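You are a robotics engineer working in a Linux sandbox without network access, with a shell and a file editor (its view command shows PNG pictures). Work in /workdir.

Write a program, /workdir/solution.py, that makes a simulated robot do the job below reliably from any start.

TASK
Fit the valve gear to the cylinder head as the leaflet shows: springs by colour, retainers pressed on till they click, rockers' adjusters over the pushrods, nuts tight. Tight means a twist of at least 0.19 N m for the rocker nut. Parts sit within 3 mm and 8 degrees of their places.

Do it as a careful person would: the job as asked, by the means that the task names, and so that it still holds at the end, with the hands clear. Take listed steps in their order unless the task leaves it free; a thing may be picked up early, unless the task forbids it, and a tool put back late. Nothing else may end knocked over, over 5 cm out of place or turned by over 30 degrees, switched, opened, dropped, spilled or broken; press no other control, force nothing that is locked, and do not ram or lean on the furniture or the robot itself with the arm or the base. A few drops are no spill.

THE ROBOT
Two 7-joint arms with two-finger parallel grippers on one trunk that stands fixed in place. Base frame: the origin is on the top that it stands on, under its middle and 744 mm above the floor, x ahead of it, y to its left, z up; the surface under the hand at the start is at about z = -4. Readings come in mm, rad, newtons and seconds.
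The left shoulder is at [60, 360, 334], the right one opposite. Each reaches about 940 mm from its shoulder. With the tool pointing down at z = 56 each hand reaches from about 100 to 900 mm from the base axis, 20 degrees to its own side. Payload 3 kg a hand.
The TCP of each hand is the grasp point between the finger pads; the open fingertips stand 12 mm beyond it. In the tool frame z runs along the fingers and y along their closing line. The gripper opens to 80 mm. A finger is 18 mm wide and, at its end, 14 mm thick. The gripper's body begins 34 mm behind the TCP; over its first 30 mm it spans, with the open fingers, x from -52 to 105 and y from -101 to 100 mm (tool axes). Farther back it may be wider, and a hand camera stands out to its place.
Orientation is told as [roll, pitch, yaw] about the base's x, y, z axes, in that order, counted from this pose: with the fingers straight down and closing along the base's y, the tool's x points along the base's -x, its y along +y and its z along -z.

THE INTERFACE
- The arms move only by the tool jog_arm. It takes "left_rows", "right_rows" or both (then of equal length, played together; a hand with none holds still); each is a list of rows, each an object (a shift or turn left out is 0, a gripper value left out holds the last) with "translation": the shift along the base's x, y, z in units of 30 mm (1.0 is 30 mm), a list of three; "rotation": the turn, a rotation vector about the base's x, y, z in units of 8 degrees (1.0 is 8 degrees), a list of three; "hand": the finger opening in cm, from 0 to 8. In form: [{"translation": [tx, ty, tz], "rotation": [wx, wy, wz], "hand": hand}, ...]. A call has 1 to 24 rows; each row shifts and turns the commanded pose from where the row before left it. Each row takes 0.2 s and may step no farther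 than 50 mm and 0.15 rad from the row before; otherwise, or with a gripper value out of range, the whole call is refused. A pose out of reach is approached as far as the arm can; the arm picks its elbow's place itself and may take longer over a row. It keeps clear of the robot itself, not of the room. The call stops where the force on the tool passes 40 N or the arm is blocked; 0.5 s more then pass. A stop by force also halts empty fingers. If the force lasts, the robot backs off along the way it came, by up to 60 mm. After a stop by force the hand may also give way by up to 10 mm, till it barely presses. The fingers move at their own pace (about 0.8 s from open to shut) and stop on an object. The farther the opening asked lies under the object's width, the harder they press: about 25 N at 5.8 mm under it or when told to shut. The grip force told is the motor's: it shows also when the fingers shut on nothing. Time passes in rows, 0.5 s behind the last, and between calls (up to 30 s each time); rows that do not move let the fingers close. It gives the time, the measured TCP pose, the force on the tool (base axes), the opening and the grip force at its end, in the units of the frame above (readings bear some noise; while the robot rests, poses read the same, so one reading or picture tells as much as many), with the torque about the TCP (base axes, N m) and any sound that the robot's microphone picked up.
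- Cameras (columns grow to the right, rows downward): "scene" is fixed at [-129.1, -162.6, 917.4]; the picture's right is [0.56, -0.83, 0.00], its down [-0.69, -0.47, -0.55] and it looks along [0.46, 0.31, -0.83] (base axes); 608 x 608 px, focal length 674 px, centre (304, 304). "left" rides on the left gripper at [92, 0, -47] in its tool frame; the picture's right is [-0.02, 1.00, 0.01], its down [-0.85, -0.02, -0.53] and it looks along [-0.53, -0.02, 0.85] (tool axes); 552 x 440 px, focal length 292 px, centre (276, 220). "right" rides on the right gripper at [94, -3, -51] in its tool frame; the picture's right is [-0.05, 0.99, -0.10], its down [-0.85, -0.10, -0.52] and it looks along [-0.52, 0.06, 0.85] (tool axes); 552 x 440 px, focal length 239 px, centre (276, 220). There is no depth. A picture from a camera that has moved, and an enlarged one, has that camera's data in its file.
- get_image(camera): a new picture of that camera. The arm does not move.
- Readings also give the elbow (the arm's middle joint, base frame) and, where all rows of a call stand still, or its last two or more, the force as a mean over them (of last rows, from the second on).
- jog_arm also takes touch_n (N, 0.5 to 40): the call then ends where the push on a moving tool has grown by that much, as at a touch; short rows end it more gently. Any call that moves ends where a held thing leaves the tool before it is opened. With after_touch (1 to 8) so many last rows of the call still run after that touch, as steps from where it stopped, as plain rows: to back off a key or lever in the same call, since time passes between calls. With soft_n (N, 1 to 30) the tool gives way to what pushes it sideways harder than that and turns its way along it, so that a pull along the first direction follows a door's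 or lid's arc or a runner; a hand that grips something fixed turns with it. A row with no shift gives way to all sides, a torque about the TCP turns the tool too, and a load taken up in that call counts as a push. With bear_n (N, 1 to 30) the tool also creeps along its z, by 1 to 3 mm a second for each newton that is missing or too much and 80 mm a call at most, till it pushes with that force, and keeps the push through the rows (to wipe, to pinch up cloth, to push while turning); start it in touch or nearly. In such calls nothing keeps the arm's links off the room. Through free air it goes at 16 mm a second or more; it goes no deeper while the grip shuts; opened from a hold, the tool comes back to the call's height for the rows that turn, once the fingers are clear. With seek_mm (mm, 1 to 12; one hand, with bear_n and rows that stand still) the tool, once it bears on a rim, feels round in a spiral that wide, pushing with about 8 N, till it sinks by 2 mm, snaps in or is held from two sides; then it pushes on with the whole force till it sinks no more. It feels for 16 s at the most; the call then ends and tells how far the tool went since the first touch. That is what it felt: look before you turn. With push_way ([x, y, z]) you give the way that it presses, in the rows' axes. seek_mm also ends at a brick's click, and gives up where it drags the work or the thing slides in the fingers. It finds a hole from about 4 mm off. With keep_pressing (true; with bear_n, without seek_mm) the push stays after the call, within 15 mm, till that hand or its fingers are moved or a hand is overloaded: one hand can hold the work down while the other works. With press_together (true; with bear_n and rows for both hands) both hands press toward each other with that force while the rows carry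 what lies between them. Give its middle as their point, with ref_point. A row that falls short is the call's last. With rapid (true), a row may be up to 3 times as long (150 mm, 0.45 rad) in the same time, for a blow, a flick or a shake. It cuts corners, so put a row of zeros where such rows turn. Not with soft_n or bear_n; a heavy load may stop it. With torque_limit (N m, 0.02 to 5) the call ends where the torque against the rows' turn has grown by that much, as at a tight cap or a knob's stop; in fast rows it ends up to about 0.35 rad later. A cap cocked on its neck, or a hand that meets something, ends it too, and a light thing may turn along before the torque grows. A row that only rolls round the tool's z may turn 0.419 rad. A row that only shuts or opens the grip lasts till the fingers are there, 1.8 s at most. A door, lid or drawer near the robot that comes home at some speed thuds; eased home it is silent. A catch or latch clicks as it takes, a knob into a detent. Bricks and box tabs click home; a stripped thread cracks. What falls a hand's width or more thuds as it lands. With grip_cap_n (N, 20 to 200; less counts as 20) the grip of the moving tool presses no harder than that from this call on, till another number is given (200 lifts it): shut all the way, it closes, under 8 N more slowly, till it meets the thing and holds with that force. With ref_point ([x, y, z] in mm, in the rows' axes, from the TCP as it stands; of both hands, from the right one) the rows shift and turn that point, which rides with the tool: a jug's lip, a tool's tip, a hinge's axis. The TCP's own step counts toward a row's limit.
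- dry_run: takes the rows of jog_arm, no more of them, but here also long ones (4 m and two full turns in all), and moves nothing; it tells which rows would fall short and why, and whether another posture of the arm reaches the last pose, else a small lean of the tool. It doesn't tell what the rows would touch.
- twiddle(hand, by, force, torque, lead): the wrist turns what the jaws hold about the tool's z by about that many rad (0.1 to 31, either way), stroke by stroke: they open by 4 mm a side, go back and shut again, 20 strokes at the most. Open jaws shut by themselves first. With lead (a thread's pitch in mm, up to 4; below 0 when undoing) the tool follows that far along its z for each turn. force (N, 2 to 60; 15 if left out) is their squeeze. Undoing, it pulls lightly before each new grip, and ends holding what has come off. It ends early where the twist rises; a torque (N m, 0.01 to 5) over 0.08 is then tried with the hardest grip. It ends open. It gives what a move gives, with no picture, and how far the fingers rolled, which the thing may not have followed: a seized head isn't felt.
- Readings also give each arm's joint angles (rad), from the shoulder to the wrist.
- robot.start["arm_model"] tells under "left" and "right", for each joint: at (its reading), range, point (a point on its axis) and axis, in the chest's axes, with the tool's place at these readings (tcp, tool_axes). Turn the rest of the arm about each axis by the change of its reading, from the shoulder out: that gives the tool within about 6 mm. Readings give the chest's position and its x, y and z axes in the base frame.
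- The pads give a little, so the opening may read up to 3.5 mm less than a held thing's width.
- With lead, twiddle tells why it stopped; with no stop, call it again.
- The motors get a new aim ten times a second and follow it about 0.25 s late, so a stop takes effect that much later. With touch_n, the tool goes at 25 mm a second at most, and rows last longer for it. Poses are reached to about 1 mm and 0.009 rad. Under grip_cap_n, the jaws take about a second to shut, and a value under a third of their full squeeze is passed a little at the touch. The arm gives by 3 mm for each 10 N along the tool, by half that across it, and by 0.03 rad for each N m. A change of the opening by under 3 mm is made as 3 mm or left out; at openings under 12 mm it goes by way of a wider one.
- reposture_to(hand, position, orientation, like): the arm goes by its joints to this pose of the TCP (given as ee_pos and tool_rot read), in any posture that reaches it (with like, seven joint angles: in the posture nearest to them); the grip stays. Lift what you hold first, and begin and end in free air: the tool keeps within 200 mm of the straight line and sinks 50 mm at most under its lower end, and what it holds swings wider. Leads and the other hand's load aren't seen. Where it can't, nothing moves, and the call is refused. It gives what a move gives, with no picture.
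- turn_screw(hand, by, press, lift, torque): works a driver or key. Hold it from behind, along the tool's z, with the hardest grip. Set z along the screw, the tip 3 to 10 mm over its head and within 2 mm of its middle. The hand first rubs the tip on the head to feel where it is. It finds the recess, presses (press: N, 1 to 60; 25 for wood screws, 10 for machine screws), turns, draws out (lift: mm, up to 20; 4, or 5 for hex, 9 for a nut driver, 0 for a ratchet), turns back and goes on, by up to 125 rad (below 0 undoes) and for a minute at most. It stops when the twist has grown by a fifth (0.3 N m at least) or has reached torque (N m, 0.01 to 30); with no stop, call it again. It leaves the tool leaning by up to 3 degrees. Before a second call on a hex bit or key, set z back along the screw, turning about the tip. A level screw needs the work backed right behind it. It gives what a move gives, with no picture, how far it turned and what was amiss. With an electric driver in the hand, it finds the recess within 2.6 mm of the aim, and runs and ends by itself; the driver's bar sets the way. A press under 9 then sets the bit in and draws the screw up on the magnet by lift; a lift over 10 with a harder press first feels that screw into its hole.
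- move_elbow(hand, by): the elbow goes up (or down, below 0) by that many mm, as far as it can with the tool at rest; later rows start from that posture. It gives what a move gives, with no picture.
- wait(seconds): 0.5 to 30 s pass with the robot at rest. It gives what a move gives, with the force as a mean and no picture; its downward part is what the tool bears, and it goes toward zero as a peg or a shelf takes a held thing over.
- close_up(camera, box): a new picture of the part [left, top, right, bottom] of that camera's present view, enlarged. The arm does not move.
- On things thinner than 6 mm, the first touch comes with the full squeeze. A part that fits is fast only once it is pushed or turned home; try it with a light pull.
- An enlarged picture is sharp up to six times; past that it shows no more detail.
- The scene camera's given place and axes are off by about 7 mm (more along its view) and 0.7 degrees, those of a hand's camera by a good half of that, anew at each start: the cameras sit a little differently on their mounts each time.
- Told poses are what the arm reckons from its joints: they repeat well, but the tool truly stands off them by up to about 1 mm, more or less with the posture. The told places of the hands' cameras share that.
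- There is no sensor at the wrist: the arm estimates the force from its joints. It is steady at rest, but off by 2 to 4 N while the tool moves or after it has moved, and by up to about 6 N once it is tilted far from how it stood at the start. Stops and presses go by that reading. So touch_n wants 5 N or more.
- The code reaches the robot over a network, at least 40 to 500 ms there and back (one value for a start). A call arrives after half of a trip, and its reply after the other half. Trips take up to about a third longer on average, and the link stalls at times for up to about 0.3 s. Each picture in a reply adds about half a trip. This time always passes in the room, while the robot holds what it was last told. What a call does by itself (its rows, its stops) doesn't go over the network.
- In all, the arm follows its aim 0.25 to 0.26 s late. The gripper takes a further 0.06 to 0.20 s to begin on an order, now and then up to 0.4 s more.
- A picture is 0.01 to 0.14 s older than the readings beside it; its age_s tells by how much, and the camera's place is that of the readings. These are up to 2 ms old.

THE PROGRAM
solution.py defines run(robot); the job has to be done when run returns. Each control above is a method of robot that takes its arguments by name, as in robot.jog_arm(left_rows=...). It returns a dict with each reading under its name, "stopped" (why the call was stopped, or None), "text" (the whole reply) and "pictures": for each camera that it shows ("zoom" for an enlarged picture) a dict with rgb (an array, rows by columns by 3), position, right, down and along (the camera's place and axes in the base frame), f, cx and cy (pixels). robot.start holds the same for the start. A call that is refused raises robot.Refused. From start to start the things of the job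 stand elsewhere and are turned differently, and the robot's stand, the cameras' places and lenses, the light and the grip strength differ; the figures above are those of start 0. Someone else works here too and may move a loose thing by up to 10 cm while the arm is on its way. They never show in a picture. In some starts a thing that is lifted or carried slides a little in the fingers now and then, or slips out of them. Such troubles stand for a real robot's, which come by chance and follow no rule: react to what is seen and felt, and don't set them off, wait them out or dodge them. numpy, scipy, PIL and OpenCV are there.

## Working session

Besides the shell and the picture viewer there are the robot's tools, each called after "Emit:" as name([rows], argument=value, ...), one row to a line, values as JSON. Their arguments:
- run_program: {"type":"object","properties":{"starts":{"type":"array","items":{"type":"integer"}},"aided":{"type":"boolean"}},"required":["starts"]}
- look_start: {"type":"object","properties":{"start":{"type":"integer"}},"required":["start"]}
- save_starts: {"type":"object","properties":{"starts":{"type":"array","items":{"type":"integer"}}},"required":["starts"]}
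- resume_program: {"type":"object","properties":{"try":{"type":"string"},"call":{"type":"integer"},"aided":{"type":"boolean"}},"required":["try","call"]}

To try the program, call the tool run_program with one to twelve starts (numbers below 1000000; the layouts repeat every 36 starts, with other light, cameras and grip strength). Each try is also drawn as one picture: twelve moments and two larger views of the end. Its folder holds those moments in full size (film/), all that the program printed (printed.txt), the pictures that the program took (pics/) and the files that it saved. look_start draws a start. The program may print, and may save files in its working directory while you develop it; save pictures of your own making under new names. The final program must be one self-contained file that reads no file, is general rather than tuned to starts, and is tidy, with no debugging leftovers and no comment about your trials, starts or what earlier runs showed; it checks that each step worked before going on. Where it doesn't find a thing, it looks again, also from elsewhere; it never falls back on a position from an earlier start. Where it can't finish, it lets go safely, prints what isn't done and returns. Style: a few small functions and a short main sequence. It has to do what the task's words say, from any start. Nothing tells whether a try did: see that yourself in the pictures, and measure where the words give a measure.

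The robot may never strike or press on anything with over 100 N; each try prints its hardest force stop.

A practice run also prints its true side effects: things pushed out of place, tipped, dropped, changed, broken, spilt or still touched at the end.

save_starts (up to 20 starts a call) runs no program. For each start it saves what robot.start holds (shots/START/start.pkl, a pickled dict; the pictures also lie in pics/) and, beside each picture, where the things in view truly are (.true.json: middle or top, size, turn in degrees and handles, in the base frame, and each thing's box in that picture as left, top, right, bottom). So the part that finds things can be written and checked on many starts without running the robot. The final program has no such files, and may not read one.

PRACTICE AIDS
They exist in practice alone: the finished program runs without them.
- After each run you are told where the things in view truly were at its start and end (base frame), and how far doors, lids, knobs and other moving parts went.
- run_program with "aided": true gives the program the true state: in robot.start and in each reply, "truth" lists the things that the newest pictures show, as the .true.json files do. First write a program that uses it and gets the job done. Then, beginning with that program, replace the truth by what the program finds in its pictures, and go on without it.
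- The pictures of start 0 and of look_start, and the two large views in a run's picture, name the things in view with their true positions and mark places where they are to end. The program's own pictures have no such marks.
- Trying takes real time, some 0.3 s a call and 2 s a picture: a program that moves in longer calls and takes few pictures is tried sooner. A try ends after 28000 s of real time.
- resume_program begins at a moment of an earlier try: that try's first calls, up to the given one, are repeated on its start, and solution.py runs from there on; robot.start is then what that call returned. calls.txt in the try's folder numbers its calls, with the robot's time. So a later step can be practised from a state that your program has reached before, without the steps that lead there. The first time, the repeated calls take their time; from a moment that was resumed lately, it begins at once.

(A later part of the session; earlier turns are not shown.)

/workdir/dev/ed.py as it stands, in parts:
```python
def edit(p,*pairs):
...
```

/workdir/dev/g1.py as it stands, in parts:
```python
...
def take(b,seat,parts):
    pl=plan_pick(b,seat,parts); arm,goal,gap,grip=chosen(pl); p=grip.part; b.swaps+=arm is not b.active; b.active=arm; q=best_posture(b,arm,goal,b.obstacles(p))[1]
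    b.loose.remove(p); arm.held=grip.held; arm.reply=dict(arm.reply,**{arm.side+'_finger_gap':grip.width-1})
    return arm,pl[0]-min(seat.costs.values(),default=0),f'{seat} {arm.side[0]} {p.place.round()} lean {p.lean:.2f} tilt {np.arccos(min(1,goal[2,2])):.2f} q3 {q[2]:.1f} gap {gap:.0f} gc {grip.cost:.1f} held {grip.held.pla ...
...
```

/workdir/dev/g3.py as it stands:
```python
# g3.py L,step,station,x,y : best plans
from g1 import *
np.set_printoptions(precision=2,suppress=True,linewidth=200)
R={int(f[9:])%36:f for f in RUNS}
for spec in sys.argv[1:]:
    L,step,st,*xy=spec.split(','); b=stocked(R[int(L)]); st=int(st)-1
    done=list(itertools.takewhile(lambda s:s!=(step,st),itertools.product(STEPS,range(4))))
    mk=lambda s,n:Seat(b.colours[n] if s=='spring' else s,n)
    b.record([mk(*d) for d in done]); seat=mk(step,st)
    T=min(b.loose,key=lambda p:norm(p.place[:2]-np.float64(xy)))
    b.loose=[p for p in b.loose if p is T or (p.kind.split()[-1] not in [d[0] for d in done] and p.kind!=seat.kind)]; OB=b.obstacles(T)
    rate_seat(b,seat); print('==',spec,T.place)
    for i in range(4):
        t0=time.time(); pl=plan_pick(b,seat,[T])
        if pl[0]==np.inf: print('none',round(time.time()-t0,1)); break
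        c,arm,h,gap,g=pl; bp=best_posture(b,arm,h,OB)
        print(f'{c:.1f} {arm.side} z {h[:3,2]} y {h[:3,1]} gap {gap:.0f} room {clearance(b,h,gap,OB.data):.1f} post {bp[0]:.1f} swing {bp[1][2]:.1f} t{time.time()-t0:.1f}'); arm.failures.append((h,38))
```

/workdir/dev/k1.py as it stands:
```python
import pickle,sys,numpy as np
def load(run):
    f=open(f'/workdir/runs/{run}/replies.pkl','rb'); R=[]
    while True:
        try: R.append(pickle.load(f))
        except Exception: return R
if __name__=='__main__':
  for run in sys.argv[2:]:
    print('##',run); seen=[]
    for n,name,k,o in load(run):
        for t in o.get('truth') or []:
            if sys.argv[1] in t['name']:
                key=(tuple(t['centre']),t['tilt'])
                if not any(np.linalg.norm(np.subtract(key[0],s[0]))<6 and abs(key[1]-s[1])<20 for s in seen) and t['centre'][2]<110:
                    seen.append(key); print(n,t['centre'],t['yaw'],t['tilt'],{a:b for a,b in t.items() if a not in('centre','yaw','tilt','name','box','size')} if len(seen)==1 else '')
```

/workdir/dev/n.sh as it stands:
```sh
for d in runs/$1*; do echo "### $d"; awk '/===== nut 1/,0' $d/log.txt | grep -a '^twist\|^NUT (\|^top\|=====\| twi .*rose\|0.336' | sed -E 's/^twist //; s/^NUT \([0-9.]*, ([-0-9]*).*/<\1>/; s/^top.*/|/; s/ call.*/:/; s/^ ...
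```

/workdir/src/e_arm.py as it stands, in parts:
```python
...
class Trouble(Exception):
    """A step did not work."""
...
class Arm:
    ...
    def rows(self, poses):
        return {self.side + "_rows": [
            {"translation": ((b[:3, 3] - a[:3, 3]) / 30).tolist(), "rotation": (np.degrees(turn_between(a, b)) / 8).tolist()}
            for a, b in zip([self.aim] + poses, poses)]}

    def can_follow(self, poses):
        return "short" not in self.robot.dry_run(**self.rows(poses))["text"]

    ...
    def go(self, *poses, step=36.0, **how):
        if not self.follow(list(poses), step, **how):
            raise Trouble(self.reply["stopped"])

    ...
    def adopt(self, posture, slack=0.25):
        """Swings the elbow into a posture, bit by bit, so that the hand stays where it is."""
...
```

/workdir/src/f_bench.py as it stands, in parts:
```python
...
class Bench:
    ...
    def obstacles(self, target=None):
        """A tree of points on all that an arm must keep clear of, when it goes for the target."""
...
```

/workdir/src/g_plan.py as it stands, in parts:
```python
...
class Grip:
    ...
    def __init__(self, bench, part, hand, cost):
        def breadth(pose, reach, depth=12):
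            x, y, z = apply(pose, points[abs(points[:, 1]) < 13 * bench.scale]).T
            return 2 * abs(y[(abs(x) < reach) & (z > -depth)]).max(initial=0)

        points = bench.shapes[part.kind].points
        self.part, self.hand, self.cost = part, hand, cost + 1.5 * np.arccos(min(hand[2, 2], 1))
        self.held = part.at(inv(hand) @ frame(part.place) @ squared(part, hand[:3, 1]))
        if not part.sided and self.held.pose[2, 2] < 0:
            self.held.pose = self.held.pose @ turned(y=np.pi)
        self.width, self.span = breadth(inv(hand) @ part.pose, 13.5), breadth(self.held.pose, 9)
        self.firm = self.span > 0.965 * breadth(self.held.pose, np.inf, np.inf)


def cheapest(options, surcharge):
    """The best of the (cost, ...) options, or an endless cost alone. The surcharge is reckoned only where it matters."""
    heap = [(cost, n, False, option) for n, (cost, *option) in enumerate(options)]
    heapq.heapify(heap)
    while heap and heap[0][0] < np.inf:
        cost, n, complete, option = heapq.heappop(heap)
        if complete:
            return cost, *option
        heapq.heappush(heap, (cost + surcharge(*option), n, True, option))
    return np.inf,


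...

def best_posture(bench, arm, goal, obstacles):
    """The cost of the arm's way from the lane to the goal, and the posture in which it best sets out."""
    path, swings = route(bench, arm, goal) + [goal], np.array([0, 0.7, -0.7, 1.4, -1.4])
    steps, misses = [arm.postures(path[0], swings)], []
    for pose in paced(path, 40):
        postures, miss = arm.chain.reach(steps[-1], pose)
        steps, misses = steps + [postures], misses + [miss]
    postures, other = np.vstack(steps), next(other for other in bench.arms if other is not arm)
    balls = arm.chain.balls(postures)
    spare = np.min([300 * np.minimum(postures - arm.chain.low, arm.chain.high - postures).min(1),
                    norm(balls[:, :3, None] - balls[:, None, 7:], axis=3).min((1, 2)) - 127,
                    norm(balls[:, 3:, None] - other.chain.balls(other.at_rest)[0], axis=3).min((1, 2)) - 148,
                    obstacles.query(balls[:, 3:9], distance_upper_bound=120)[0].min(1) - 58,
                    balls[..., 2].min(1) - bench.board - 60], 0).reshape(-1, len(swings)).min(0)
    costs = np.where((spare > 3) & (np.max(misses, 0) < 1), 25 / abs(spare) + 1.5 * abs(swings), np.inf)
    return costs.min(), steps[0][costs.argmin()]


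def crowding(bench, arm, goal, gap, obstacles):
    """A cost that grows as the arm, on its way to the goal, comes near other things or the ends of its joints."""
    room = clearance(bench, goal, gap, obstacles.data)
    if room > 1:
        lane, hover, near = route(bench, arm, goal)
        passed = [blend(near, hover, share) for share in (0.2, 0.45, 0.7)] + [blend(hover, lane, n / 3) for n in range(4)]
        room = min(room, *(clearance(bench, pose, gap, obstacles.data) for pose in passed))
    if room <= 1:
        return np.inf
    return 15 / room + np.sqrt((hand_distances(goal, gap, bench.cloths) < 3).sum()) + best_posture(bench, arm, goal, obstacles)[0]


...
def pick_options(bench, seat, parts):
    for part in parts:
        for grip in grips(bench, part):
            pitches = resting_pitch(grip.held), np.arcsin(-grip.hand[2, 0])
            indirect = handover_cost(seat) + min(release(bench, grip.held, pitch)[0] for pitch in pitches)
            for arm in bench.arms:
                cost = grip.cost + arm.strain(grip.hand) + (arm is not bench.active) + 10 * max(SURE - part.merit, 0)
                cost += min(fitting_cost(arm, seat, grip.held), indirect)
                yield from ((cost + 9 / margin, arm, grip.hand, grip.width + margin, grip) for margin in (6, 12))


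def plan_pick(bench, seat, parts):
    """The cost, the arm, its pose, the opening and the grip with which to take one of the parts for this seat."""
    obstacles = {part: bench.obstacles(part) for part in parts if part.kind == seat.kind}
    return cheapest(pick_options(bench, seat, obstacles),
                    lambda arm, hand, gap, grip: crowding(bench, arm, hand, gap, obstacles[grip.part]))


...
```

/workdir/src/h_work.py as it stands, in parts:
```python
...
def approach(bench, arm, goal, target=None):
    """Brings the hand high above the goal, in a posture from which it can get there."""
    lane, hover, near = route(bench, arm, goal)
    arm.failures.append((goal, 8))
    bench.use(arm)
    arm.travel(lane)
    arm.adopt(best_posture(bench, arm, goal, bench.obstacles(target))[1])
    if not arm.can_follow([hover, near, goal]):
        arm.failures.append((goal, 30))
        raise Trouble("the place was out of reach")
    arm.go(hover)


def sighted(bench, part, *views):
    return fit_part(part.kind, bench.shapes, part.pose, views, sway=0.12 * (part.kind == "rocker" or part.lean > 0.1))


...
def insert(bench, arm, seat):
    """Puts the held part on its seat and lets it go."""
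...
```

View /tmp/a.png

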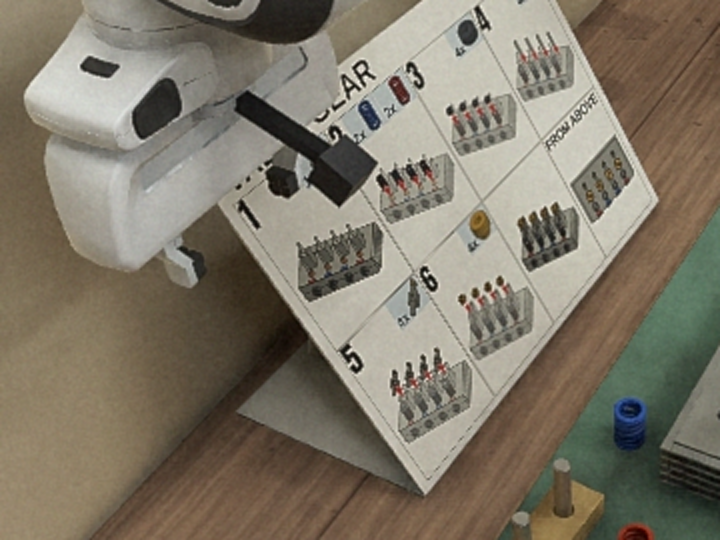

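```bash
cd /workdir/dev; python3 - <<'E'
from ed import edit
edit('g_plan.py',
(('        self.firm, self.offset = self.span','\n\ndef cheapest'),'''        self.firm = self.span > 0.965 * breadth(self.held.pose, np.inf, np.inf)
'''),
(('                for offset, margin in itertools','\n\ndef plan_pick'),'''                yield from ((cost + 9 / margin, arm, grip.hand, grip.width + margin, grip) for margin in (6, 12))
'''),
('''        offsets = (0, 7, -7, 15, -15) if part.kind == "retainer" and part.lean < 0.1 else [0]
''',''))
edit('h_work.py',('best.off_centre(grip.offset)','best'))
E
cd ..; diff src/g_plan.py dev/src_bak5/g_plan.py; sed -i 's/ off {grip.offset}//' dev/g1.py; sed -i 's/ off {g.offset}//' dev/g3.py; sed -i 's/-2\*abs(_.offset)//' dev/g2.py; python3 - <<'E'
import sys,re; sys.path.insert(0,'/workdir/dev')
from k1 import load
import glob,os
for d in sorted(glob.glob('/workdir/runs/03[4-9]*')):
  run=os.path.basename(d); last={}
  for n,name,k,o in load(run):
    if 'left_joint angles' in o: last=o
    if name=='dry_run' and 'short' in o.get('text',''):
        h='left' if 'left_rows' in k else 'right'
        if h=='right' and '46' in run: continue
        t=o['text']; t=t[t.index('short:')+7:].replace('another posture of the arm reaches the last pose','OTHER').replace("the arm would meet the robot's","").replace('(1 is at the shoulder)','')
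        print(run,n,h[0],[round(x,1) for x in last[h+'_joint angles']][:4],t[:175].replace('\n',' '))
E
```

```text
17,18c17,18
<         self.held = part.at(inv(hand) @ frame(part.place) @ squared(part, hand[:3, 1]))
<         if not part.sided and self.held.pose[2, 2] < 0:
---
>         self.held = Part(part.kind, inv(hand) @ frame(part.place) @ squared(part, hand[:3, 1]))
>         if part.kind not in ("rocker", "nut") and self.held.pose[2, 2] < 0:
123c123
<     part = held.at(turned(y=pitch) @ held.pose)
---
>     part = Part(held.kind, turned(y=pitch) @ held.pose)
126c126
<     turns = np.searchsorted(RIGHTING[held.kind], part.lean)
---
>     turns = np.ceil((part.lean - RIGHTING[held.kind]) / (np.pi / 2))
034_start44 1352 r [-0.2, -0.6, 0.2, 2.9] row 2, 3 (row 2:  body; short by 30.0 mm and 0.0 rad; no clear posture reaches the last pose from here; it does with the tool turned by [-0.14, 0.175, -0.14] rad about the bas
034_start44 1358 r [-0.1, -0.5, 0.0, 2.9] row 3 (row 3:  body; short by 25.0 mm and 0.0 rad; no clear posture reaches the last pose from here; it does with the tool turned by [-0.052, 0.175, 0.192] rad about the base 
034_start48 734 r [0.9, -0.5, 0.0, 2.9] row 3 (row 3:  body; short by 28.0 mm and 0.0 rad; no clear posture reaches the last pose from here; it does with the tool turned by [-0.244, -0.087, 0.0] rad about the base a
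034_start50 522 r [1.3, 0.4, 0.1, 1.9] row 2, 3 (row 2:  body; short by 45.0 mm and 0.0 rad; no clear posture reaches the last pose from here; it does with the tool turned by [0.035, 0.262, 0.0] rad about the base 
034_start50 526 r [1.3, 0.4, 0.1, 1.9] row 2, 3 (row 2:  body; short by 45.0 mm and 0.0 rad; no clear posture reaches the last pose from here; it does with the tool turned by [0.035, 0.262, 0.0] rad about the base 
034_start50 533 r [1.4, 0.4, -0.0, 1.9] row 2, 3 (row 2:  body; short by 18.0 mm and 0.0 rad; no clear posture reaches the last pose from here; it does with the tool turned by [0.262, 0.07, 0.0] rad about the base a
034_start50 540 r [1.3, 0.4, 0.0, 1.9] row 2, 3 (row 2:  body; short by 45.0 mm and 0.0 rad; no clear posture reaches the last pose from here; it does with the tool turned by [0.035, 0.262, 0.0] rad about the base 
034_start50 547 r [1.4, 0.4, -0.0, 1.9] row 2, 3 (row 2:  body; short by 18.0 mm and 0.0 rad; no clear posture reaches the last pose from here; it does with the tool turned by [0.262, 0.07, 0.0] rad about the base a
034_start50 554 r [1.3, 0.4, 0.0, 1.9] row 2, 3 (row 2:  body; short by 45.0 mm and 0.0 rad; no clear posture reaches the last pose from here; it does with the tool turned by [0.035, 0.262, 0.0] rad about the base 
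034_start50 561 r [1.4, 0.4, -0.0, 1.9] row 2, 3 (row 2:  body; short by 19.0 mm and 0.0 rad; no clear posture reaches the last pose from here; it does with the tool turned by [0.262, 0.07, 0.0] rad about the base a
034_start50 568 r [1.3, 0.4, 0.0, 1.9] row 2, 3 (row 2:  body; short by 45.0 mm and 0.0 rad; no clear posture reaches the last pose from here; it does with the tool turned by [0.035, 0.262, 0.0] rad about the base 
034_start50 575 r [1.4, 0.4, -0.0, 1.9] row 2, 3 (row 2:  body; short by 4.0 mm and 0.0 rad; no clear posture reaches the last pose from here; it does with the tool turned by [0.262, 0.07, 0.0] rad about the base ax
034_start50 582 r [1.4, 0.4, -0.0, 1.9] row 2, 3 (row 2:  body; short by 45.0 mm and 0.0 rad; no clear posture reaches the last pose from here; it does with the tool turned by [0.035, 0.262, 0.0] rad about the base 
034_start50 589 r [1.4, 0.4, -0.0, 1.9] row 2, 3 (row 2:  body; short by 15.0 mm and 0.0 rad; no clear posture reaches the last pose from here; it does with the tool turned by [0.262, 0.07, 0.0] rad about the base a
034_start50 596 r [1.3, 0.4, 0.0, 1.9] row 2, 3 (row 2:  body; short by 45.0 mm and 0.0 rad; no clear posture reaches the last pose from here; it does with the tool turned by [0.035, 0.262, 0.0] rad about the base 
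034_start50 603 r [1.4, 0.4, -0.0, 1.9] row 2, 3 (row 2:  body; short by 19.0 mm and 0.0 rad; no clear posture reaches the last pose from here; it does with the tool turned by [0.262, 0.07, 0.0] rad about the base a
034_start50 610 r [1.3, 0.4, 0.0, 1.9] row 2, 3 (row 2:  body; short by 45.0 mm and 0.0 rad; no clear posture reaches the last pose from here; it does with the tool turned by [0.035, 0.262, 0.0] rad about the base 
034_start50 617 r [1.4, 0.4, -0.0, 1.9] row 2, 3 (row 2:  body; short by 6.0 mm and 0.0 rad; no clear posture reaches the last pose from here; it does with the tool turned by [0.262, 0.07, 0.0] rad about the base ax
034_start50 624 r [1.4, 0.4, -0.0, 1.9] row 2, 3 (row 2:  body; short by 45.0 mm and 0.0 rad; no clear posture reaches the last pose from here; it does with the tool turned by [0.035, 0.262, 0.0] rad about the base 
034_start50 631 r [1.4, 0.4, -0.0, 1.9] row 2, 3 (row 2:  body; short by 18.0 mm and 0.0 rad; no clear posture reaches the last pose from here; it does with the tool turned by [0.262, 0.07, 0.0] rad about the base a
034_start50 638 r [1.3, 0.4, 0.0, 1.9] row 2, 3 (row 2:  body; short by 45.0 mm and 0.0 rad; no clear posture reaches the last pose from here; it does with the tool turned by [0.035, 0.262, 0.0] rad about the base 
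034_start50 645 r [1.4, 0.4, -0.0, 1.9] row 2, 3 (row 2:  body; short by 21.0 mm and 0.0 rad; no clear posture reaches the last pose from here; it does with the tool turned by [0.262, 0.07, 0.0] rad about the base a
034_start50 652 r [1.3, 0.4, 0.0, 1.9] row 2, 3 (row 2:  body; short by 45.0 mm and 0.0 rad; no clear posture reaches the last pose from here; it does with the tool turned by [0.035, 0.262, 0.0] rad about the base 
034_start50 659 r [1.4, 0.4, -0.0, 1.9] row 2, 3 (row 2:  body; short by 21.0 mm and 0.0 rad; no clear posture reaches the last pose from here; it does with the tool turned by [0.262, 0.07, 0.0] rad about the base a
034_start50 666 r [1.3, 0.4, 0.0, 1.9] row 2, 3 (row 2:  body; short by 45.0 mm and 0.0 rad; no clear posture reaches the last pose from here; it does with the tool turned by [0.035, 0.262, 0.0] rad about the base 
034_start50 673 r [1.4, 0.4, -0.0, 1.9] row 2, 3 (row 2:  body; short by 4.0 mm and 0.0 rad; no clear posture reaches the last pose from here; it does with the tool turned by [0.262, 0.07, 0.0] rad about the base ax
034_start50 680 r [1.3, 0.4, 0.0, 1.9] row 2, 3 (row 2:  body; short by 45.0 mm and 0.0 rad; no clear posture reaches the last pose from here; it does with the tool turned by [0.035, 0.262, 0.0] rad about the base 
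034_start50 687 r [1.4, 0.4, -0.0, 1.9] row 2, 3 (row 2:  body; short by 15.0 mm and 0.0 rad; no clear posture reaches the last pose from here; it does with the tool turned by [0.262, 0.07, 0.0] rad about the base a
034_start50 694 r [1.3, 0.4, 0.0, 1.9] row 2, 3 (row 2:  body; short by 45.0 mm and 0.0 rad; no clear posture reaches the last pose from here; it does with the tool turned by [0.035, 0.262, 0.0] rad about the base 
034_start50 701 r [1.4, 0.4, -0.0, 1.9] row 2, 3 (row 2:  body; short by 24.0 mm and 0.0 rad; no clear posture reaches the last pose from here; it does with the tool turned by [0.262, 0.07, 0.0] rad about the base a
034_start50 708 r [1.3, 0.4, 0.0, 1.9] row 2, 3 (row 2:  body; short by 45.0 mm and 0.0 rad; no clear posture reaches the last pose from here; it does with the tool turned by [0.035, 0.262, 0.0] rad about the base 
034_start50 715 r [1.4, 0.4, -0.0, 1.9] row 2, 3 (row 2:  body; short by 18.0 mm and 0.0 rad; no clear posture reaches the last pose from here; it does with the tool turned by [0.262, 0.07, 0.0] rad about the base a
034_start50 722 r [1.3, 0.4, 0.0, 1.9] row 2, 3 (row 2:  body; short by 45.0 mm and 0.0 rad; no clear posture reaches the last pose from here; it does with the tool turned by [0.035, 0.262, 0.0] rad about the base 
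034_start50 729 r [1.4, 0.4, -0.0, 1.9] row 2, 3 (row 2:  body; short by 15.0 mm and 0.0 rad; no clear posture reaches the last pose from here; it does with the tool turned by [0.262, 0.07, 0.0] rad about the base a
034_start50 736 r [1.3, 0.4, 0.0, 1.9] row 2, 3 (row 2:  body; short by 45.0 mm and 0.0 rad; no clear posture reaches the last pose from here; it does with the tool turned by [0.035, 0.262, 0.0] rad about the base 
036_start46 9 l [0.9, -0.6, 0.0, 2.9] row 2, 3 (row 2: joint 4 at its end ; short by 54.0 mm and 0.0 rad; no clear posture reaches the last pose from here; it does with the tool turned by [0.07, 0.506, 0.105] rad 
036_start46 11 l [0.9, -0.6, 0.0, 2.9] row 2, 3 (row 2: joint 4 at its end ; short by 9.0 mm and 0.0 rad; no clear posture reaches the last pose from here; it does with the tool turned by [0.035, 0.262, 0.052] rad 
036_start46 13 l [0.9, -0.6, 0.0, 2.9] row 2, 3 (row 2:  body; short by 4.0 mm and 0.0 rad; no clear posture reaches the last pose from here; it does with the tool turned by [0.035, 0.262, 0.052] rad about the base
036_start46 14 l [0.9, -0.6, 0.0, 2.9] row 3 (row 3:  body; short by 31.0 mm and 0.0 rad; no clear posture reaches the last pose from here; it does with the tool turned by [0.035, 0.262, 0.052] rad about the base a
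036_start46 16 l [0.9, -0.6, 0.0, 2.9] row 2, 3 (row 2:  body; short by 10.0 mm and 0.0 rad; no clear posture reaches the last pose from here; it does with the tool turned by [0.105, 0.471, 0.209] rad about the bas
036_start46 17 l [0.9, -0.6, 0.0, 2.9] row 2, 3 (row 2:  body; short by 9.0 mm and 0.0 rad; no clear posture reaches the last pose from here; it does with the tool turned by [0.052, 0.227, 0.105] rad about the base
036_start46 18 l [0.9, -0.6, 0.0, 2.9] row 2, 3 (row 2: joint 4 at its end ; short by 21.0 mm and 0.0 rad; no clear posture reaches the last pose from here; it does with the tool turned by [0.052, 0.227, 0.105] rad
036_start46 19 l [0.9, -0.6, 0.0, 2.9] row 2, 3 (row 2: joint 4 at its end ; short by 10.0 mm and 0.0 rad; no clear posture reaches the last pose from here; it does with the tool turned by [0.052, 0.227, 0.105] rad
036_start46 22 l [0.9, -0.6, 0.0, 2.9] row 3 (row 3:  body; short by 30.0 mm and 0.0 rad; no clear posture reaches the last pose from here; it does with the tool turned by [0.07, 0.209, 0.14] rad about the base axe
036_start46 24 l [0.9, -0.6, 0.0, 2.9] row 3 (row 3:  body; short by 29.0 mm and 0.0 rad; no clear posture reaches the last pose from here; it does with the tool turned by [0.07, 0.209, 0.14] rad about the base axe
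036_start46 25 l [0.9, -0.6, 0.0, 2.9] row 3 (row 3:  body; short by 27.0 mm and 0.0 rad; no clear posture reaches the last pose from here; it does with the tool turned by [0.07, 0.209, 0.14] rad about the base axe
036_start46 28 l [0.9, -0.6, 0.0, 2.9] row 3 (row 3:  body; short by 22.0 mm and 0.0 rad; no clear posture reaches the last pose from here; it does with the tool turned by [0.07, 0.192, 0.157] rad about the base ax
036_start46 35 l [0.9, -0.6, 0.0, 2.9] row 2, 3 (row 2:  body; short by 25.0 mm and 0.0 rad; no clear posture reaches the last pose from here)
036_start46 36 l [0.9, -0.6, 0.0, 2.9] row 2, 3 (row 2:  body; short by 13.0 mm and 0.0 rad; OTHER)
036_start46 37 l [0.9, -0.6, 0.0, 2.9] row 2, 3 (row 2:  body; short by 6.0 mm and 0.0 rad; OTHER)
036_start46 38 l [0.9, -0.6, 0.0, 2.9] row 3 (row 3:  body; short by 17.0 mm and 0.0 rad; OTHER)
036_start46 40 l [0.9, -0.6, 0.0, 2.9] row 2, 3 (row 2:  body; short by 7.0 mm and 0.0 rad; no clear posture reaches the last pose from here; it does with the tool turned by [-0.052, 0.14, 0.209] rad about the base
036_start46 44 l [0.9, -0.6, 0.0, 2.9] row 2, 3 (row 2:  body; short by 4.0 mm and 0.0 rad; no clear posture reaches the last pose from here; it does with the tool turned by [-0.052, 0.14, 0.209] rad about the base
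036_start46 46 l [0.9, -0.6, 0.0, 2.9] row 2, 3 (row 2:  body; short by 8.0 mm and 0.0 rad; no clear posture reaches the last pose from here; it does with the tool turned by [0.017, 0.209, 0.157] rad about the base
036_start46 50 l [0.9, -0.6, 0.0, 2.9] row 2, 3 (row 2:  body; short by 4.0 mm and 0.0 rad; no clear posture reaches the last pose from here; it does with the tool turned by [0.017, 0.209, 0.157] rad about the base
036_start46 52 l [0.6, -0.6, -0.1, 2.9] row 2, 3 (row 2: joint 4 at its end ; short by 52.0 mm and 0.0 rad; no clear posture reaches the last pose from here; it does with the tool turned by [0.122, 0.227, 0.0] rad a
036_start46 54 l [0.6, -0.6, -0.1, 2.9] row 2, 3 (row 2: joint 4 at its end ; short by 7.0 mm and 0.0 rad; no clear posture reaches the last pose from here; it does with the tool turned by [-0.07, 0.244, 0.052] rad 
036_start46 56 l [0.6, -0.6, -0.1, 2.9] row 3 (row 3:  body; short by 32.0 mm and 0.0 rad; no clear posture reaches the last pose from here; it does with the tool turned by [-0.07, 0.244, 0.052] rad about the base a
036_start46 59 l [0.6, -0.6, -0.1, 2.9] row 2, 3 (row 2:  body; short by 10.0 mm and 0.0 rad; no clear posture reaches the last pose from here; it does with the tool turned by [-0.105, 0.471, 0.209] rad about the ba
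036_start46 60 l [0.6, -0.6, -0.1, 2.9] row 2, 3 (row 2:  body; short by 9.0 mm and 0.0 rad; no clear posture reaches the last pose from here; it does with the tool turned by [-0.052, 0.227, 0.105] rad about the bas
036_start46 61 l [0.6, -0.6, -0.1, 2.9] row 2, 3 (row 2: joint 4 at its end ; short by 19.0 mm and 0.0 rad; no clear posture reaches the last pose from here; it does with the tool turned by [-0.052, 0.227, 0.105] ra
036_start46 63 l [0.6, -0.6, -0.1, 2.9] row 2, 3 (row 2: joint 4 at its end ; short by 13.0 mm and 0.0 rad; no clear posture reaches the last pose from here; it does with the tool turned by [-0.052, 0.227, 0.105] ra
036_start46 65 l [0.6, -0.6, -0.1, 2.9] row 3 (row 3:  body; short by 30.0 mm and 0.0 rad; no clear posture reaches the last pose from here; it does with the tool turned by [-0.035, 0.227, 0.14] rad about the base a
036_start46 67 l [0.6, -0.6, -0.1, 2.9] row 3 (row 3:  body; short by 29.0 mm and 0.0 rad; no clear posture reaches the last pose from here; it does with the tool turned by [-0.035, 0.227, 0.14] rad about the base a
036_start46 68 l [0.6, -0.6, -0.1, 2.9] row 3 (row 3:  body; short by 25.0 mm and 0.0 rad; no clear posture reaches the last pose from here; it does with the tool turned by [-0.157, 0.087, 0.192] rad about the base 
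036_start46 72 l [0.6, -0.6, -0.1, 2.9] row 2, 3 (row 2:  body; short by 25.0 mm and 0.0 rad; no clear posture reaches the last pose from here)
036_start46 73 l [0.6, -0.6, -0.1, 2.9] row 2, 3 (row 2:  body; short by 11.0 mm and 0.0 rad; no clear posture reaches the last pose from here; it does with the tool turned by [-0.017, 0.209, 0.157] rad about the ba
036_start46 74 l [0.6, -0.6, -0.1, 2.9] row 2, 3 (row 2:  body; short by 6.0 mm and 0.0 rad; no clear posture reaches the last pose from here; it does with the tool turned by [-0.017, 0.209, 0.157] rad about the bas
036_start46 75 l [0.6, -0.6, -0.1, 2.9] row 3 (row 3:  body; short by 26.0 mm and 0.0 rad; no clear posture reaches the last pose from here; it does with the tool turned by [-0.017, 0.209, 0.157] rad about the base 
036_start46 78 l [0.6, -0.6, -0.1, 2.9] row 2, 3 (row 2:  body; short by 25.0 mm and 0.0 rad; no clear posture reaches the last pose from here)
< truncated lines 85-156 >
036_start46 235 l [-0.2, -0.6, -0.1, 2.9] row 2, 3 (row 2:  body; short by 14.0 mm and 0.0 rad; no clear posture reaches the last pose from here; it does with the tool turned by [-0.227, 0.122, 0.052] rad about the ba
036_start46 238 l [-0.2, -0.6, -0.1, 2.9] row 3 (row 3:  body; short by 30.0 mm and 0.0 rad; no clear posture reaches the last pose from here; it does with the tool turned by [-0.244, -0.07, 0.07] rad about the base a
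036_start46 240 l [-0.2, -0.6, -0.1, 2.9] row 2, 3 (row 2:  body; short by 10.0 mm and 0.0 rad; no clear posture reaches the last pose from here; it does with the tool turned by [-0.401, 0.262, 0.209] rad about the ba
036_start46 241 l [-0.2, -0.6, -0.1, 2.9] row 2, 3 (row 2:  body; short by 9.0 mm and 0.0 rad; no clear posture reaches the last pose from here; it does with the tool turned by [-0.192, 0.14, 0.105] rad about the base
036_start46 242 l [-0.2, -0.6, -0.1, 2.9] row 2, 3 (row 2: joint 4 at its end ; short by 19.0 mm and 0.0 rad; no clear posture reaches the last pose from here; it does with the tool turned by [-0.209, -0.07, 0.14] rad
036_start46 246 l [-0.2, -0.6, -0.1, 2.9] row 3 (row 3:  body; short by 30.0 mm and 0.0 rad; no clear posture reaches the last pose from here; it does with the tool turned by [-0.175, 0.14, 0.14] rad about the base ax
036_start46 248 l [-0.2, -0.6, -0.1, 2.9] row 3 (row 3:  body; short by 27.0 mm and 0.0 rad; no clear posture reaches the last pose from here; it does with the tool turned by [-0.175, 0.14, 0.14] rad about the base ax
036_start46 253 l [-0.2, -0.6, -0.1, 2.9] row 2, 3 (row 2:  body; short by 20.0 mm and 0.0 rad; no clear posture reaches the last pose from here; it does with the tool turned by [-0.157, 0.14, 0.157] rad about the bas
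036_start46 254 l [-0.2, -0.6, -0.1, 2.9] row 2, 3 (row 2:  body; short by 7.0 mm and 0.0 rad; no clear posture reaches the last pose from here; it does with the tool turned by [-0.157, 0.14, 0.157] rad about the base
036_start46 255 l [-0.2, -0.6, -0.1, 2.9] row 3 (row 3:  body; short by 22.0 mm and 0.0 rad; no clear posture reaches the last pose from here; it does with the tool turned by [-0.14, -0.052, 0.209] rad about the base 
036_start46 259 l [-0.2, -0.6, -0.1, 2.9] row 2, 3 (row 2:  body; short by 19.0 mm and 0.0 rad; OTHER)
036_start46 260 l [-0.2, -0.6, -0.1, 2.9] row 2, 3 (row 2:  body; short by 7.0 mm and 0.0 rad; OTHER)
036_start46 262 l [-0.2, -0.6, -0.1, 2.9] row 3 (row 3:  body; short by 32.0 mm and 0.0 rad; OTHER)
036_start46 264 l [-0.2, -0.6, -0.1, 2.9] row 3 (row 3:  body; short by 31.0 mm and 0.0 rad; OTHER)
036_start46 271 l [-0.2, -0.6, -0.1, 2.9] row 2, 3 (row 2:  body; short by 25.0 mm and 0.0 rad; no clear posture reaches the last pose from here; it does with the tool turned by [-0.14, 0.209, 0.0] rad about the base 
036_start46 272 l [-0.2, -0.6, -0.1, 2.9] row 2, 3 (row 2:  body; short by 11.0 mm and 0.0 rad; no clear posture reaches the last pose from here; it does with the tool turned by [-0.192, 0.087, 0.157] rad about the ba
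036_start46 273 l [-0.2, -0.6, -0.1, 2.9] row 2, 3 (row 2:  body; short by 4.0 mm and 0.0 rad; no clear posture reaches the last pose from here; it does with the tool turned by [-0.192, 0.087, 0.157] rad about the bas
036_start46 278 l [-0.9, -0.7, 0.7, 2.9] row 2, 3 (row 2: joint 4 at its end ; short by 54.0 mm and 0.0 rad; no clear posture reaches the last pose from here; it does with the tool turned by [-0.07, 0.244, 0.0] rad a
036_start46 280 l [-0.9, -0.7, 0.7, 2.9] row 2, 3 (row 2:  body; short by 13.0 mm and 0.0 rad; no clear posture reaches the last pose from here; it does with the tool turned by [-0.227, 0.122, 0.052] rad about the ba
036_start46 283 l [-0.9, -0.7, 0.7, 2.9] row 3 (row 3:  body; short by 30.0 mm and 0.0 rad; no clear posture reaches the last pose from here; it does with the tool turned by [-0.244, -0.07, 0.07] rad about the base a
036_start46 285 l [-0.9, -0.7, 0.7, 2.9] row 2, 3 (row 2:  body; short by 10.0 mm and 0.0 rad; no clear posture reaches the last pose from here; it does with the tool turned by [-0.401, 0.262, 0.209] rad about the ba
036_start46 286 l [-0.9, -0.7, 0.7, 2.9] row 2, 3 (row 2:  body; short by 9.0 mm and 0.0 rad; no clear posture reaches the last pose from here; it does with the tool turned by [-0.192, 0.14, 0.105] rad about the base
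036_start46 287 l [-0.9, -0.7, 0.7, 2.9] row 3 (row 3:  body; short by 26.0 mm and 0.0 rad; no clear posture reaches the last pose from here; it does with the tool turned by [-0.209, -0.07, 0.14] rad about the base a
036_start46 291 l [-0.9, -0.7, 0.7, 2.9] row 3 (row 3:  body; short by 30.0 mm and 0.0 rad; no clear posture reaches the last pose from here; it does with the tool turned by [-0.175, 0.14, 0.14] rad about the base ax
036_start46 293 l [-0.9, -0.7, 0.7, 2.9] row 3 (row 3:  body; short by 26.0 mm and 0.0 rad; no clear posture reaches the last pose from here; it does with the tool turned by [-0.175, -0.052, 0.192] rad about the base
036_start46 298 l [-0.9, -0.7, 0.7, 2.9] row 2, 3 (row 2:  body; short by 20.0 mm and 0.0 rad; no clear posture reaches the last pose from here; it does with the tool turned by [-0.157, 0.14, 0.157] rad about the bas
036_start46 299 l [-0.9, -0.7, 0.7, 2.9] row 2, 3 (row 2:  body; short by 7.0 mm and 0.0 rad; no clear posture reaches the last pose from here; it does with the tool turned by [-0.157, 0.14, 0.157] rad about the base
036_start46 300 l [-0.9, -0.7, 0.7, 2.9] row 3 (row 3:  body; short by 24.0 mm and 0.0 rad; no clear posture reaches the last pose from here; it does with the tool turned by [-0.14, -0.052, 0.209] rad about the base 
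036_start46 304 l [-0.9, -0.7, 0.7, 2.9] row 2, 3 (row 2:  body; short by 19.0 mm and 0.0 rad; OTHER)
036_start46 305 l [-0.9, -0.7, 0.7, 2.9] row 2, 3 (row 2:  body; short by 7.0 mm and 0.0 rad; OTHER)
036_start46 307 l [-0.9, -0.7, 0.7, 2.9] row 3 (row 3:  body; short by 32.0 mm and 0.0 rad; OTHER)
036_start46 309 l [-0.9, -0.7, 0.7, 2.9] row 3 (row 3:  body; short by 31.0 mm and 0.0 rad; OTHER)
036_start46 316 l [-0.9, -0.7, 0.7, 2.9] row 2, 3 (row 2:  body; short by 23.0 mm and 0.0 rad; no clear posture reaches the last pose from here; it does with the tool turned by [-0.384, 0.192, 0.297] rad about the ba
036_start46 317 l [-0.9, -0.7, 0.7, 2.9] row 2, 3 (row 2:  body; short by 11.0 mm and 0.0 rad; no clear posture reaches the last pose from here; it does with the tool turned by [-0.192, 0.087, 0.157] rad about the ba
036_start46 318 l [-0.9, -0.7, 0.7, 2.9] row 2, 3 (row 2:  body; short by 4.0 mm and 0.0 rad; no clear posture reaches the last pose from here; it does with the tool turned by [-0.192, 0.087, 0.157] rad about the bas
036_start46 325 l [0.3, -0.7, -0.7, 2.9] row 2, 3 (row 2: joint 4 at its end ; short by 54.0 mm and 0.0 rad; no clear posture reaches the last pose from here; it does with the tool turned by [-0.07, 0.244, 0.0] rad a
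036_start46 327 l [0.3, -0.7, -0.7, 2.9] row 2, 3 (row 2:  body; short by 14.0 mm and 0.0 rad; no clear posture reaches the last pose from here; it does with the tool turned by [-0.227, 0.122, 0.052] rad about the ba
036_start46 330 l [0.3, -0.7, -0.7, 2.9] row 3 (row 3:  body; short by 30.0 mm and 0.0 rad; no clear posture reaches the last pose from here; it does with the tool turned by [-0.244, -0.07, 0.07] rad about the base a
036_start46 332 l [0.3, -0.7, -0.7, 2.9] row 2, 3 (row 2:  body; short by 10.0 mm and 0.0 rad; no clear posture reaches the last pose from here; it does with the tool turned by [-0.401, 0.262, 0.209] rad about the ba
036_start46 333 l [0.3, -0.7, -0.7, 2.9] row 2, 3 (row 2:  body; short by 9.0 mm and 0.0 rad; no clear posture reaches the last pose from here; it does with the tool turned by [-0.192, 0.14, 0.105] rad about the base
036_start46 334 l [0.3, -0.7, -0.7, 2.9] row 2 (row 2: joint 4 at its end ; short by 20.0 mm and 0.0 rad; no clear posture reaches the last pose from here; it does with the tool turned by [-0.209, -0.07, 0.14] rad ab
036_start46 338 l [0.3, -0.7, -0.7, 2.9] row 3 (row 3:  body; short by 30.0 mm and 0.0 rad; no clear posture reaches the last pose from here; it does with the tool turned by [-0.175, 0.14, 0.14] rad about the base ax
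036_start46 340 l [0.3, -0.7, -0.7, 2.9] row 3 (row 3:  body; short by 27.0 mm and 0.0 rad; no clear posture reaches the last pose from here; it does with the tool turned by [-0.175, 0.14, 0.14] rad about the base ax
036_start46 345 l [0.3, -0.7, -0.7, 2.9] row 2, 3 (row 2:  body; short by 20.0 mm and 0.0 rad; no clear posture reaches the last pose from here; it does with the tool turned by [-0.157, 0.14, 0.157] rad about the bas
036_start46 346 l [0.3, -0.7, -0.7, 2.9] row 2, 3 (row 2:  body; short by 7.0 mm and 0.0 rad; no clear posture reaches the last pose from here; it does with the tool turned by [-0.157, 0.14, 0.157] rad about the base
036_start46 347 l [0.3, -0.7, -0.7, 2.9] row 3 (row 3:  body; short by 22.0 mm and 0.0 rad; no clear posture reaches the last pose from here; it does with the tool turned by [-0.14, -0.052, 0.209] rad about the base 
036_start46 351 l [0.3, -0.7, -0.7, 2.9] row 2, 3 (row 2:  body; short by 19.0 mm and 0.0 rad; OTHER)
036_start46 352 l [0.3, -0.7, -0.7, 2.9] row 2, 3 (row 2:  body; short by 7.0 mm and 0.0 rad; OTHER)
036_start46 354 l [0.3, -0.7, -0.7, 2.9] row 3 (row 3:  body; short by 32.0 mm and 0.0 rad; OTHER)
036_start46 356 l [0.3, -0.7, -0.7, 2.9] row 3 (row 3:  body; short by 31.0 mm and 0.0 rad; OTHER)
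036_start46 363 l [0.3, -0.7, -0.7, 2.9] row 2, 3 (row 2:  body; short by 23.0 mm and 0.0 rad; no clear posture reaches the last pose from here; it does with the tool turned by [-0.14, 0.209, 0.0] rad about the base 
036_start46 364 l [0.3, -0.7, -0.7, 2.9] row 2, 3 (row 2:  body; short by 11.0 mm and 0.0 rad; no clear posture reaches the last pose from here; it does with the tool turned by [-0.192, 0.087, 0.157] rad about the ba
036_start46 365 l [0.3, -0.7, -0.7, 2.9] row 2, 3 (row 2:  body; short by 4.0 mm and 0.0 rad; no clear posture reaches the last pose from here; it does with the tool turned by [-0.192, 0.087, 0.157] rad about the bas
036_start46 371 l [-0.9, -0.6, -0.0, 2.9] row 2, 3 (row 2: joint 4 at its end ; short by 54.0 mm and 0.0 rad; no clear posture reaches the last pose from here; it does with the tool turned by [-0.262, -0.017, 0.052] r
036_start46 373 l [-0.9, -0.6, -0.0, 2.9] row 2 (row 2: joint 4 at its end ; short by 9.0 mm and 0.0 rad; OTHER)
036_start46 378 l [-0.9, -0.6, -0.0, 2.9] row 2, 3 (row 2:  body; short by 10.0 mm and 0.0 rad; no clear posture reaches the last pose from here; it does with the tool turned by [-0.209, 0.157, 0.0] rad about the base
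036_start46 379 l [-0.9, -0.6, -0.0, 2.9] row 2, 3 (row 2:  body; short by 8.0 mm and 0.0 rad; no clear posture reaches the last pose from here; it does with the tool turned by [-0.244, 0.0, 0.105] rad about the base 
036_start46 381 l [-0.9, -0.6, -0.0, 2.9] row 3 (row 3:  body; short by 24.0 mm and 0.0 rad; no clear posture reaches the last pose from here; it does with the tool turned by [-0.14, -0.175, 0.14] rad about the base a
036_start46 384 l [-0.9, -0.6, -0.0, 2.9] row 3 (row 3:  body; short by 29.0 mm and 0.0 rad; no clear posture reaches the last pose from here; it does with the tool turned by [-0.227, 0.017, 0.14] rad about the base a
036_start46 387 l [-0.9, -0.6, -0.0, 2.9] row 3 (row 3:  body; short by 27.0 mm and 0.0 rad; no clear posture reaches the last pose from here; it does with the tool turned by [-0.227, 0.017, 0.14] rad about the base a
036_start46 391 l [-0.9, -0.6, -0.0, 2.9] row 2, 3 (row 2:  body; short by 13.0 mm and 0.0 rad; no clear posture reaches the last pose from here; it does with the tool turned by [-0.209, 0.035, 0.157] rad about the ba
036_start46 392 l [-0.9, -0.6, -0.0, 2.9] row 3 (row 3:  body; short by 22.0 mm and 0.0 rad; no clear posture reaches the last pose from here; it does with the tool turned by [-0.087, -0.122, 0.209] rad about the base
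036_start46 397 l [-0.9, -0.6, -0.0, 2.9] row 2, 3 (row 2:  body; short by 13.0 mm and 0.0 rad; OTHER)
036_start46 399 l [-0.9, -0.6, -0.0, 2.9] row 2, 3 (row 2:  body; short by 7.0 mm and 0.0 rad; OTHER)
036_start46 400 l [-0.9, -0.6, -0.0, 2.9] row 3 (row 3:  body; short by 32.0 mm and 0.0 rad; OTHER)
036_start46 403 l [-0.9, -0.6, -0.0, 2.9] row 2, 3 (row 2:  body; short by 22.0 mm and 0.0 rad; no clear posture reaches the last pose from here; it does with the tool turned by [-0.14, 0.209, 0.0] rad about the base 
036_start46 404 l [-0.9, -0.6, -0.0, 2.9] row 2, 3 (row 2:  body; short by 10.0 mm and 0.0 rad; no clear posture reaches the last pose from here; it does with the tool turned by [-0.122, -0.087, 0.209] rad about the b
036_start46 405 l [-0.9, -0.6, -0.0, 2.9] row 3 (row 3:  body; short by 31.0 mm and 0.0 rad; OTHER)
036_start46 409 l [-0.9, -0.6, -0.0, 2.9] row 2, 3 (row 2:  body; short by 17.0 mm and 0.0 rad; no clear posture reaches the last pose from here; it does with the tool turned by [-0.209, -0.035, 0.157] rad about the b
036_start46 410 l [-0.9, -0.6, -0.0, 2.9] row 2, 3 (row 2:  body; short by 4.0 mm and 0.0 rad; no clear posture reaches the last pose from here; it does with the tool turned by [-0.209, -0.035, 0.157] rad about the ba
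038_start46 527 l [0.4, -0.5, 0.0, 2.9] row 3 (row 3:  body; short by 31.0 mm and 0.0 rad; OTHER)
038_start46 551 l [-0.5, -1.0, 1.1, 2.9] row 2, 3 (row 2: joint 4 at its end ; short by 4.0 mm and 0.0 rad; OTHER)
038_start46 557 l [0.4, -0.5, 0.0, 2.9] row 2, 3 (row 2:  body; short by 4.0 mm and 0.0 rad; OTHER)
038_start46 583 l [-0.5, -1.0, 1.1, 2.9] row 2, 3 (row 2: joint 4 at its end ; short by 4.0 mm and 0.0 rad; OTHER)
038_start46 605 l [0.4, -0.5, 0.0, 2.9] row 3 (row 3:  body; short by 32.0 mm and 0.0 rad; OTHER)
038_start46 624 l [0.4, -0.5, 0.0, 2.9] row 3 (row 3:  body; short by 24.0 mm and 0.0 rad; OTHER)
038_start46 645 l [-0.5, -1.0, 1.1, 2.9] row 2, 3 (row 2:  body; short by 3.0 mm and 0.0 rad; OTHER)
038_start46 667 l [0.4, -0.5, 0.0, 2.9] row 3 (row 3:  body; short by 27.0 mm and 0.0 rad; OTHER)
038_start46 690 l [-0.5, -1.0, 1.1, 2.9] row 2, 3 (row 2: joint 4 at its end ; short by 4.0 mm and 0.0 rad; OTHER)
038_start46 707 l [0.4, -0.5, 0.0, 2.9] row 3 (row 3:  body; short by 28.0 mm and 0.0 rad; OTHER)
038_start46 731 l [-0.5, -1.0, 1.1, 2.9] row 2, 3 (row 2: joint 4 at its end ; short by 4.0 mm and 0.0 rad; OTHER)
038_start50 765 r [1.1, -0.1, 0.0, 2.6] row 3 (row 3:  body; short by 24.0 mm and 0.0 rad; no clear posture reaches the last pose from here; it does with the tool turned by [0.262, 0.052, 0.0] rad about the base axe
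038_start52 301 r [1.2, -0.1, -0.2, 2.7] row 2 (row 2: the arm would meet the other arm; short by 140.0 mm and 0.0 rad; OTHER)
038_start52 305 r [1.1, -0.1, -0.1, 2.7] row 2 (row 2: the arm would meet the other arm; short by 140.0 mm and 0.0 rad; OTHER)
```

```bash
cd /workdir/dev; python3 - <<'E'
from ed import edit
edit('g_plan.py',
('''def best_posture(bench, arm, goal, obstacles):
    """The cost of the arm's way from the lane to the goal, and the posture in which it best sets out."""''','''def ranked_postures(bench, arm, goal, obstacles):
    """The (cost, posture) choices in which the arm can set out from the lane to the goal, the best first."""'''),
('    return costs.min(), steps[0][costs.argmin()]','    return [(costs[n], steps[0][n]) for n in np.argsort(costs)]'),
('best_posture(bench, arm, goal, obstacles)[0]','ranked_postures(bench, arm, goal, obstacles)[0][0]'))
edit('e_arm.py',('''    def can_follow(self, poses):
        return "short" not in self.robot.dry_run(**self.rows(poses))["text"]''','''    def rehearse(self, poses):
        return self.robot.dry_run(**self.rows(poses))["text"]'''))
edit('h_work.py',(('    arm.adopt(best_posture(','\n\ndef sighted'),'''    for cost, posture in ranked_postures(bench, arm, goal, bench.obstacles(target)):
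        if cost < np.inf:
            arm.adopt(posture)
            verdict = arm.rehearse([hover, near, goal])
            if "short" not in verdict:
                return arm.go(hover)
            if "another posture" not in verdict:
                break
    arm.failures.append((goal, 30))
    raise Trouble("the place was out of reach")
'''))
E
cd ..; sed -i 's/best_posture(b,arm,goal,b.obstacles(p))\[1\]/ranked_postures(b,arm,goal,b.obstacles(p))[0][1]/' dev/g1.py; sed -i 's/best_posture(b,arm,h,OB)/ranked_postures(b,arm,h,OB)[0]/' dev/g3.py; grep -n "can_follow\|best_posture" src/*.py; python3 dev/mk.py; sed -i 's/\\| twi .\*rose\\|0.336//' dev/n.sh; head -32 dev/g1.out | grep -v "^   [a-z]* [0-9] [lr]" | cut -c1-150
```

```text
LINT name nut_yaw
LINT global grind_tight nut_yaw
LINT global tighten nut_yaw
025_start36 L0 rests 9 swaps 20 t324
027_start1 L1 rests 5 swaps 14 t244
   EARLY before pushrod: rocker 1 l [407. 150.  14.] lean 0.03 tilt 0.15 q3 0.0 gap 38 gc 9.1 held [-16.2  -0.1  -8.6] 0.16 c 22.2 REST [ 388. -210.  
027_start2 L2 rests 9 swaps 14 t188
025_start39 L3 rests 3 swaps 12 t108
028_start40 L4 rests 2 swaps 10 t101
028_start41 L5 rests 3 swaps 6 t123
029_start42 L6 rests 2 swaps 8 t149
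027_start7 L7 rests 9 swaps 18 t230
028_start44 L8 rests 3 swaps 7 t174
   red spring 4 l [350. 393.  29.] lean 0.00 tilt 0.15 q3 0.0 gap 37 gc 0.2 held [  1.9   0.  -18.3] 0.15 c 12.0 FIT inf t1.9
029_start45 L9 rests 5 swaps 12 t172
028_start46 L10 rests 9 swaps 15 t252
028_start47 L11 rests 4 swaps 10 t228
```

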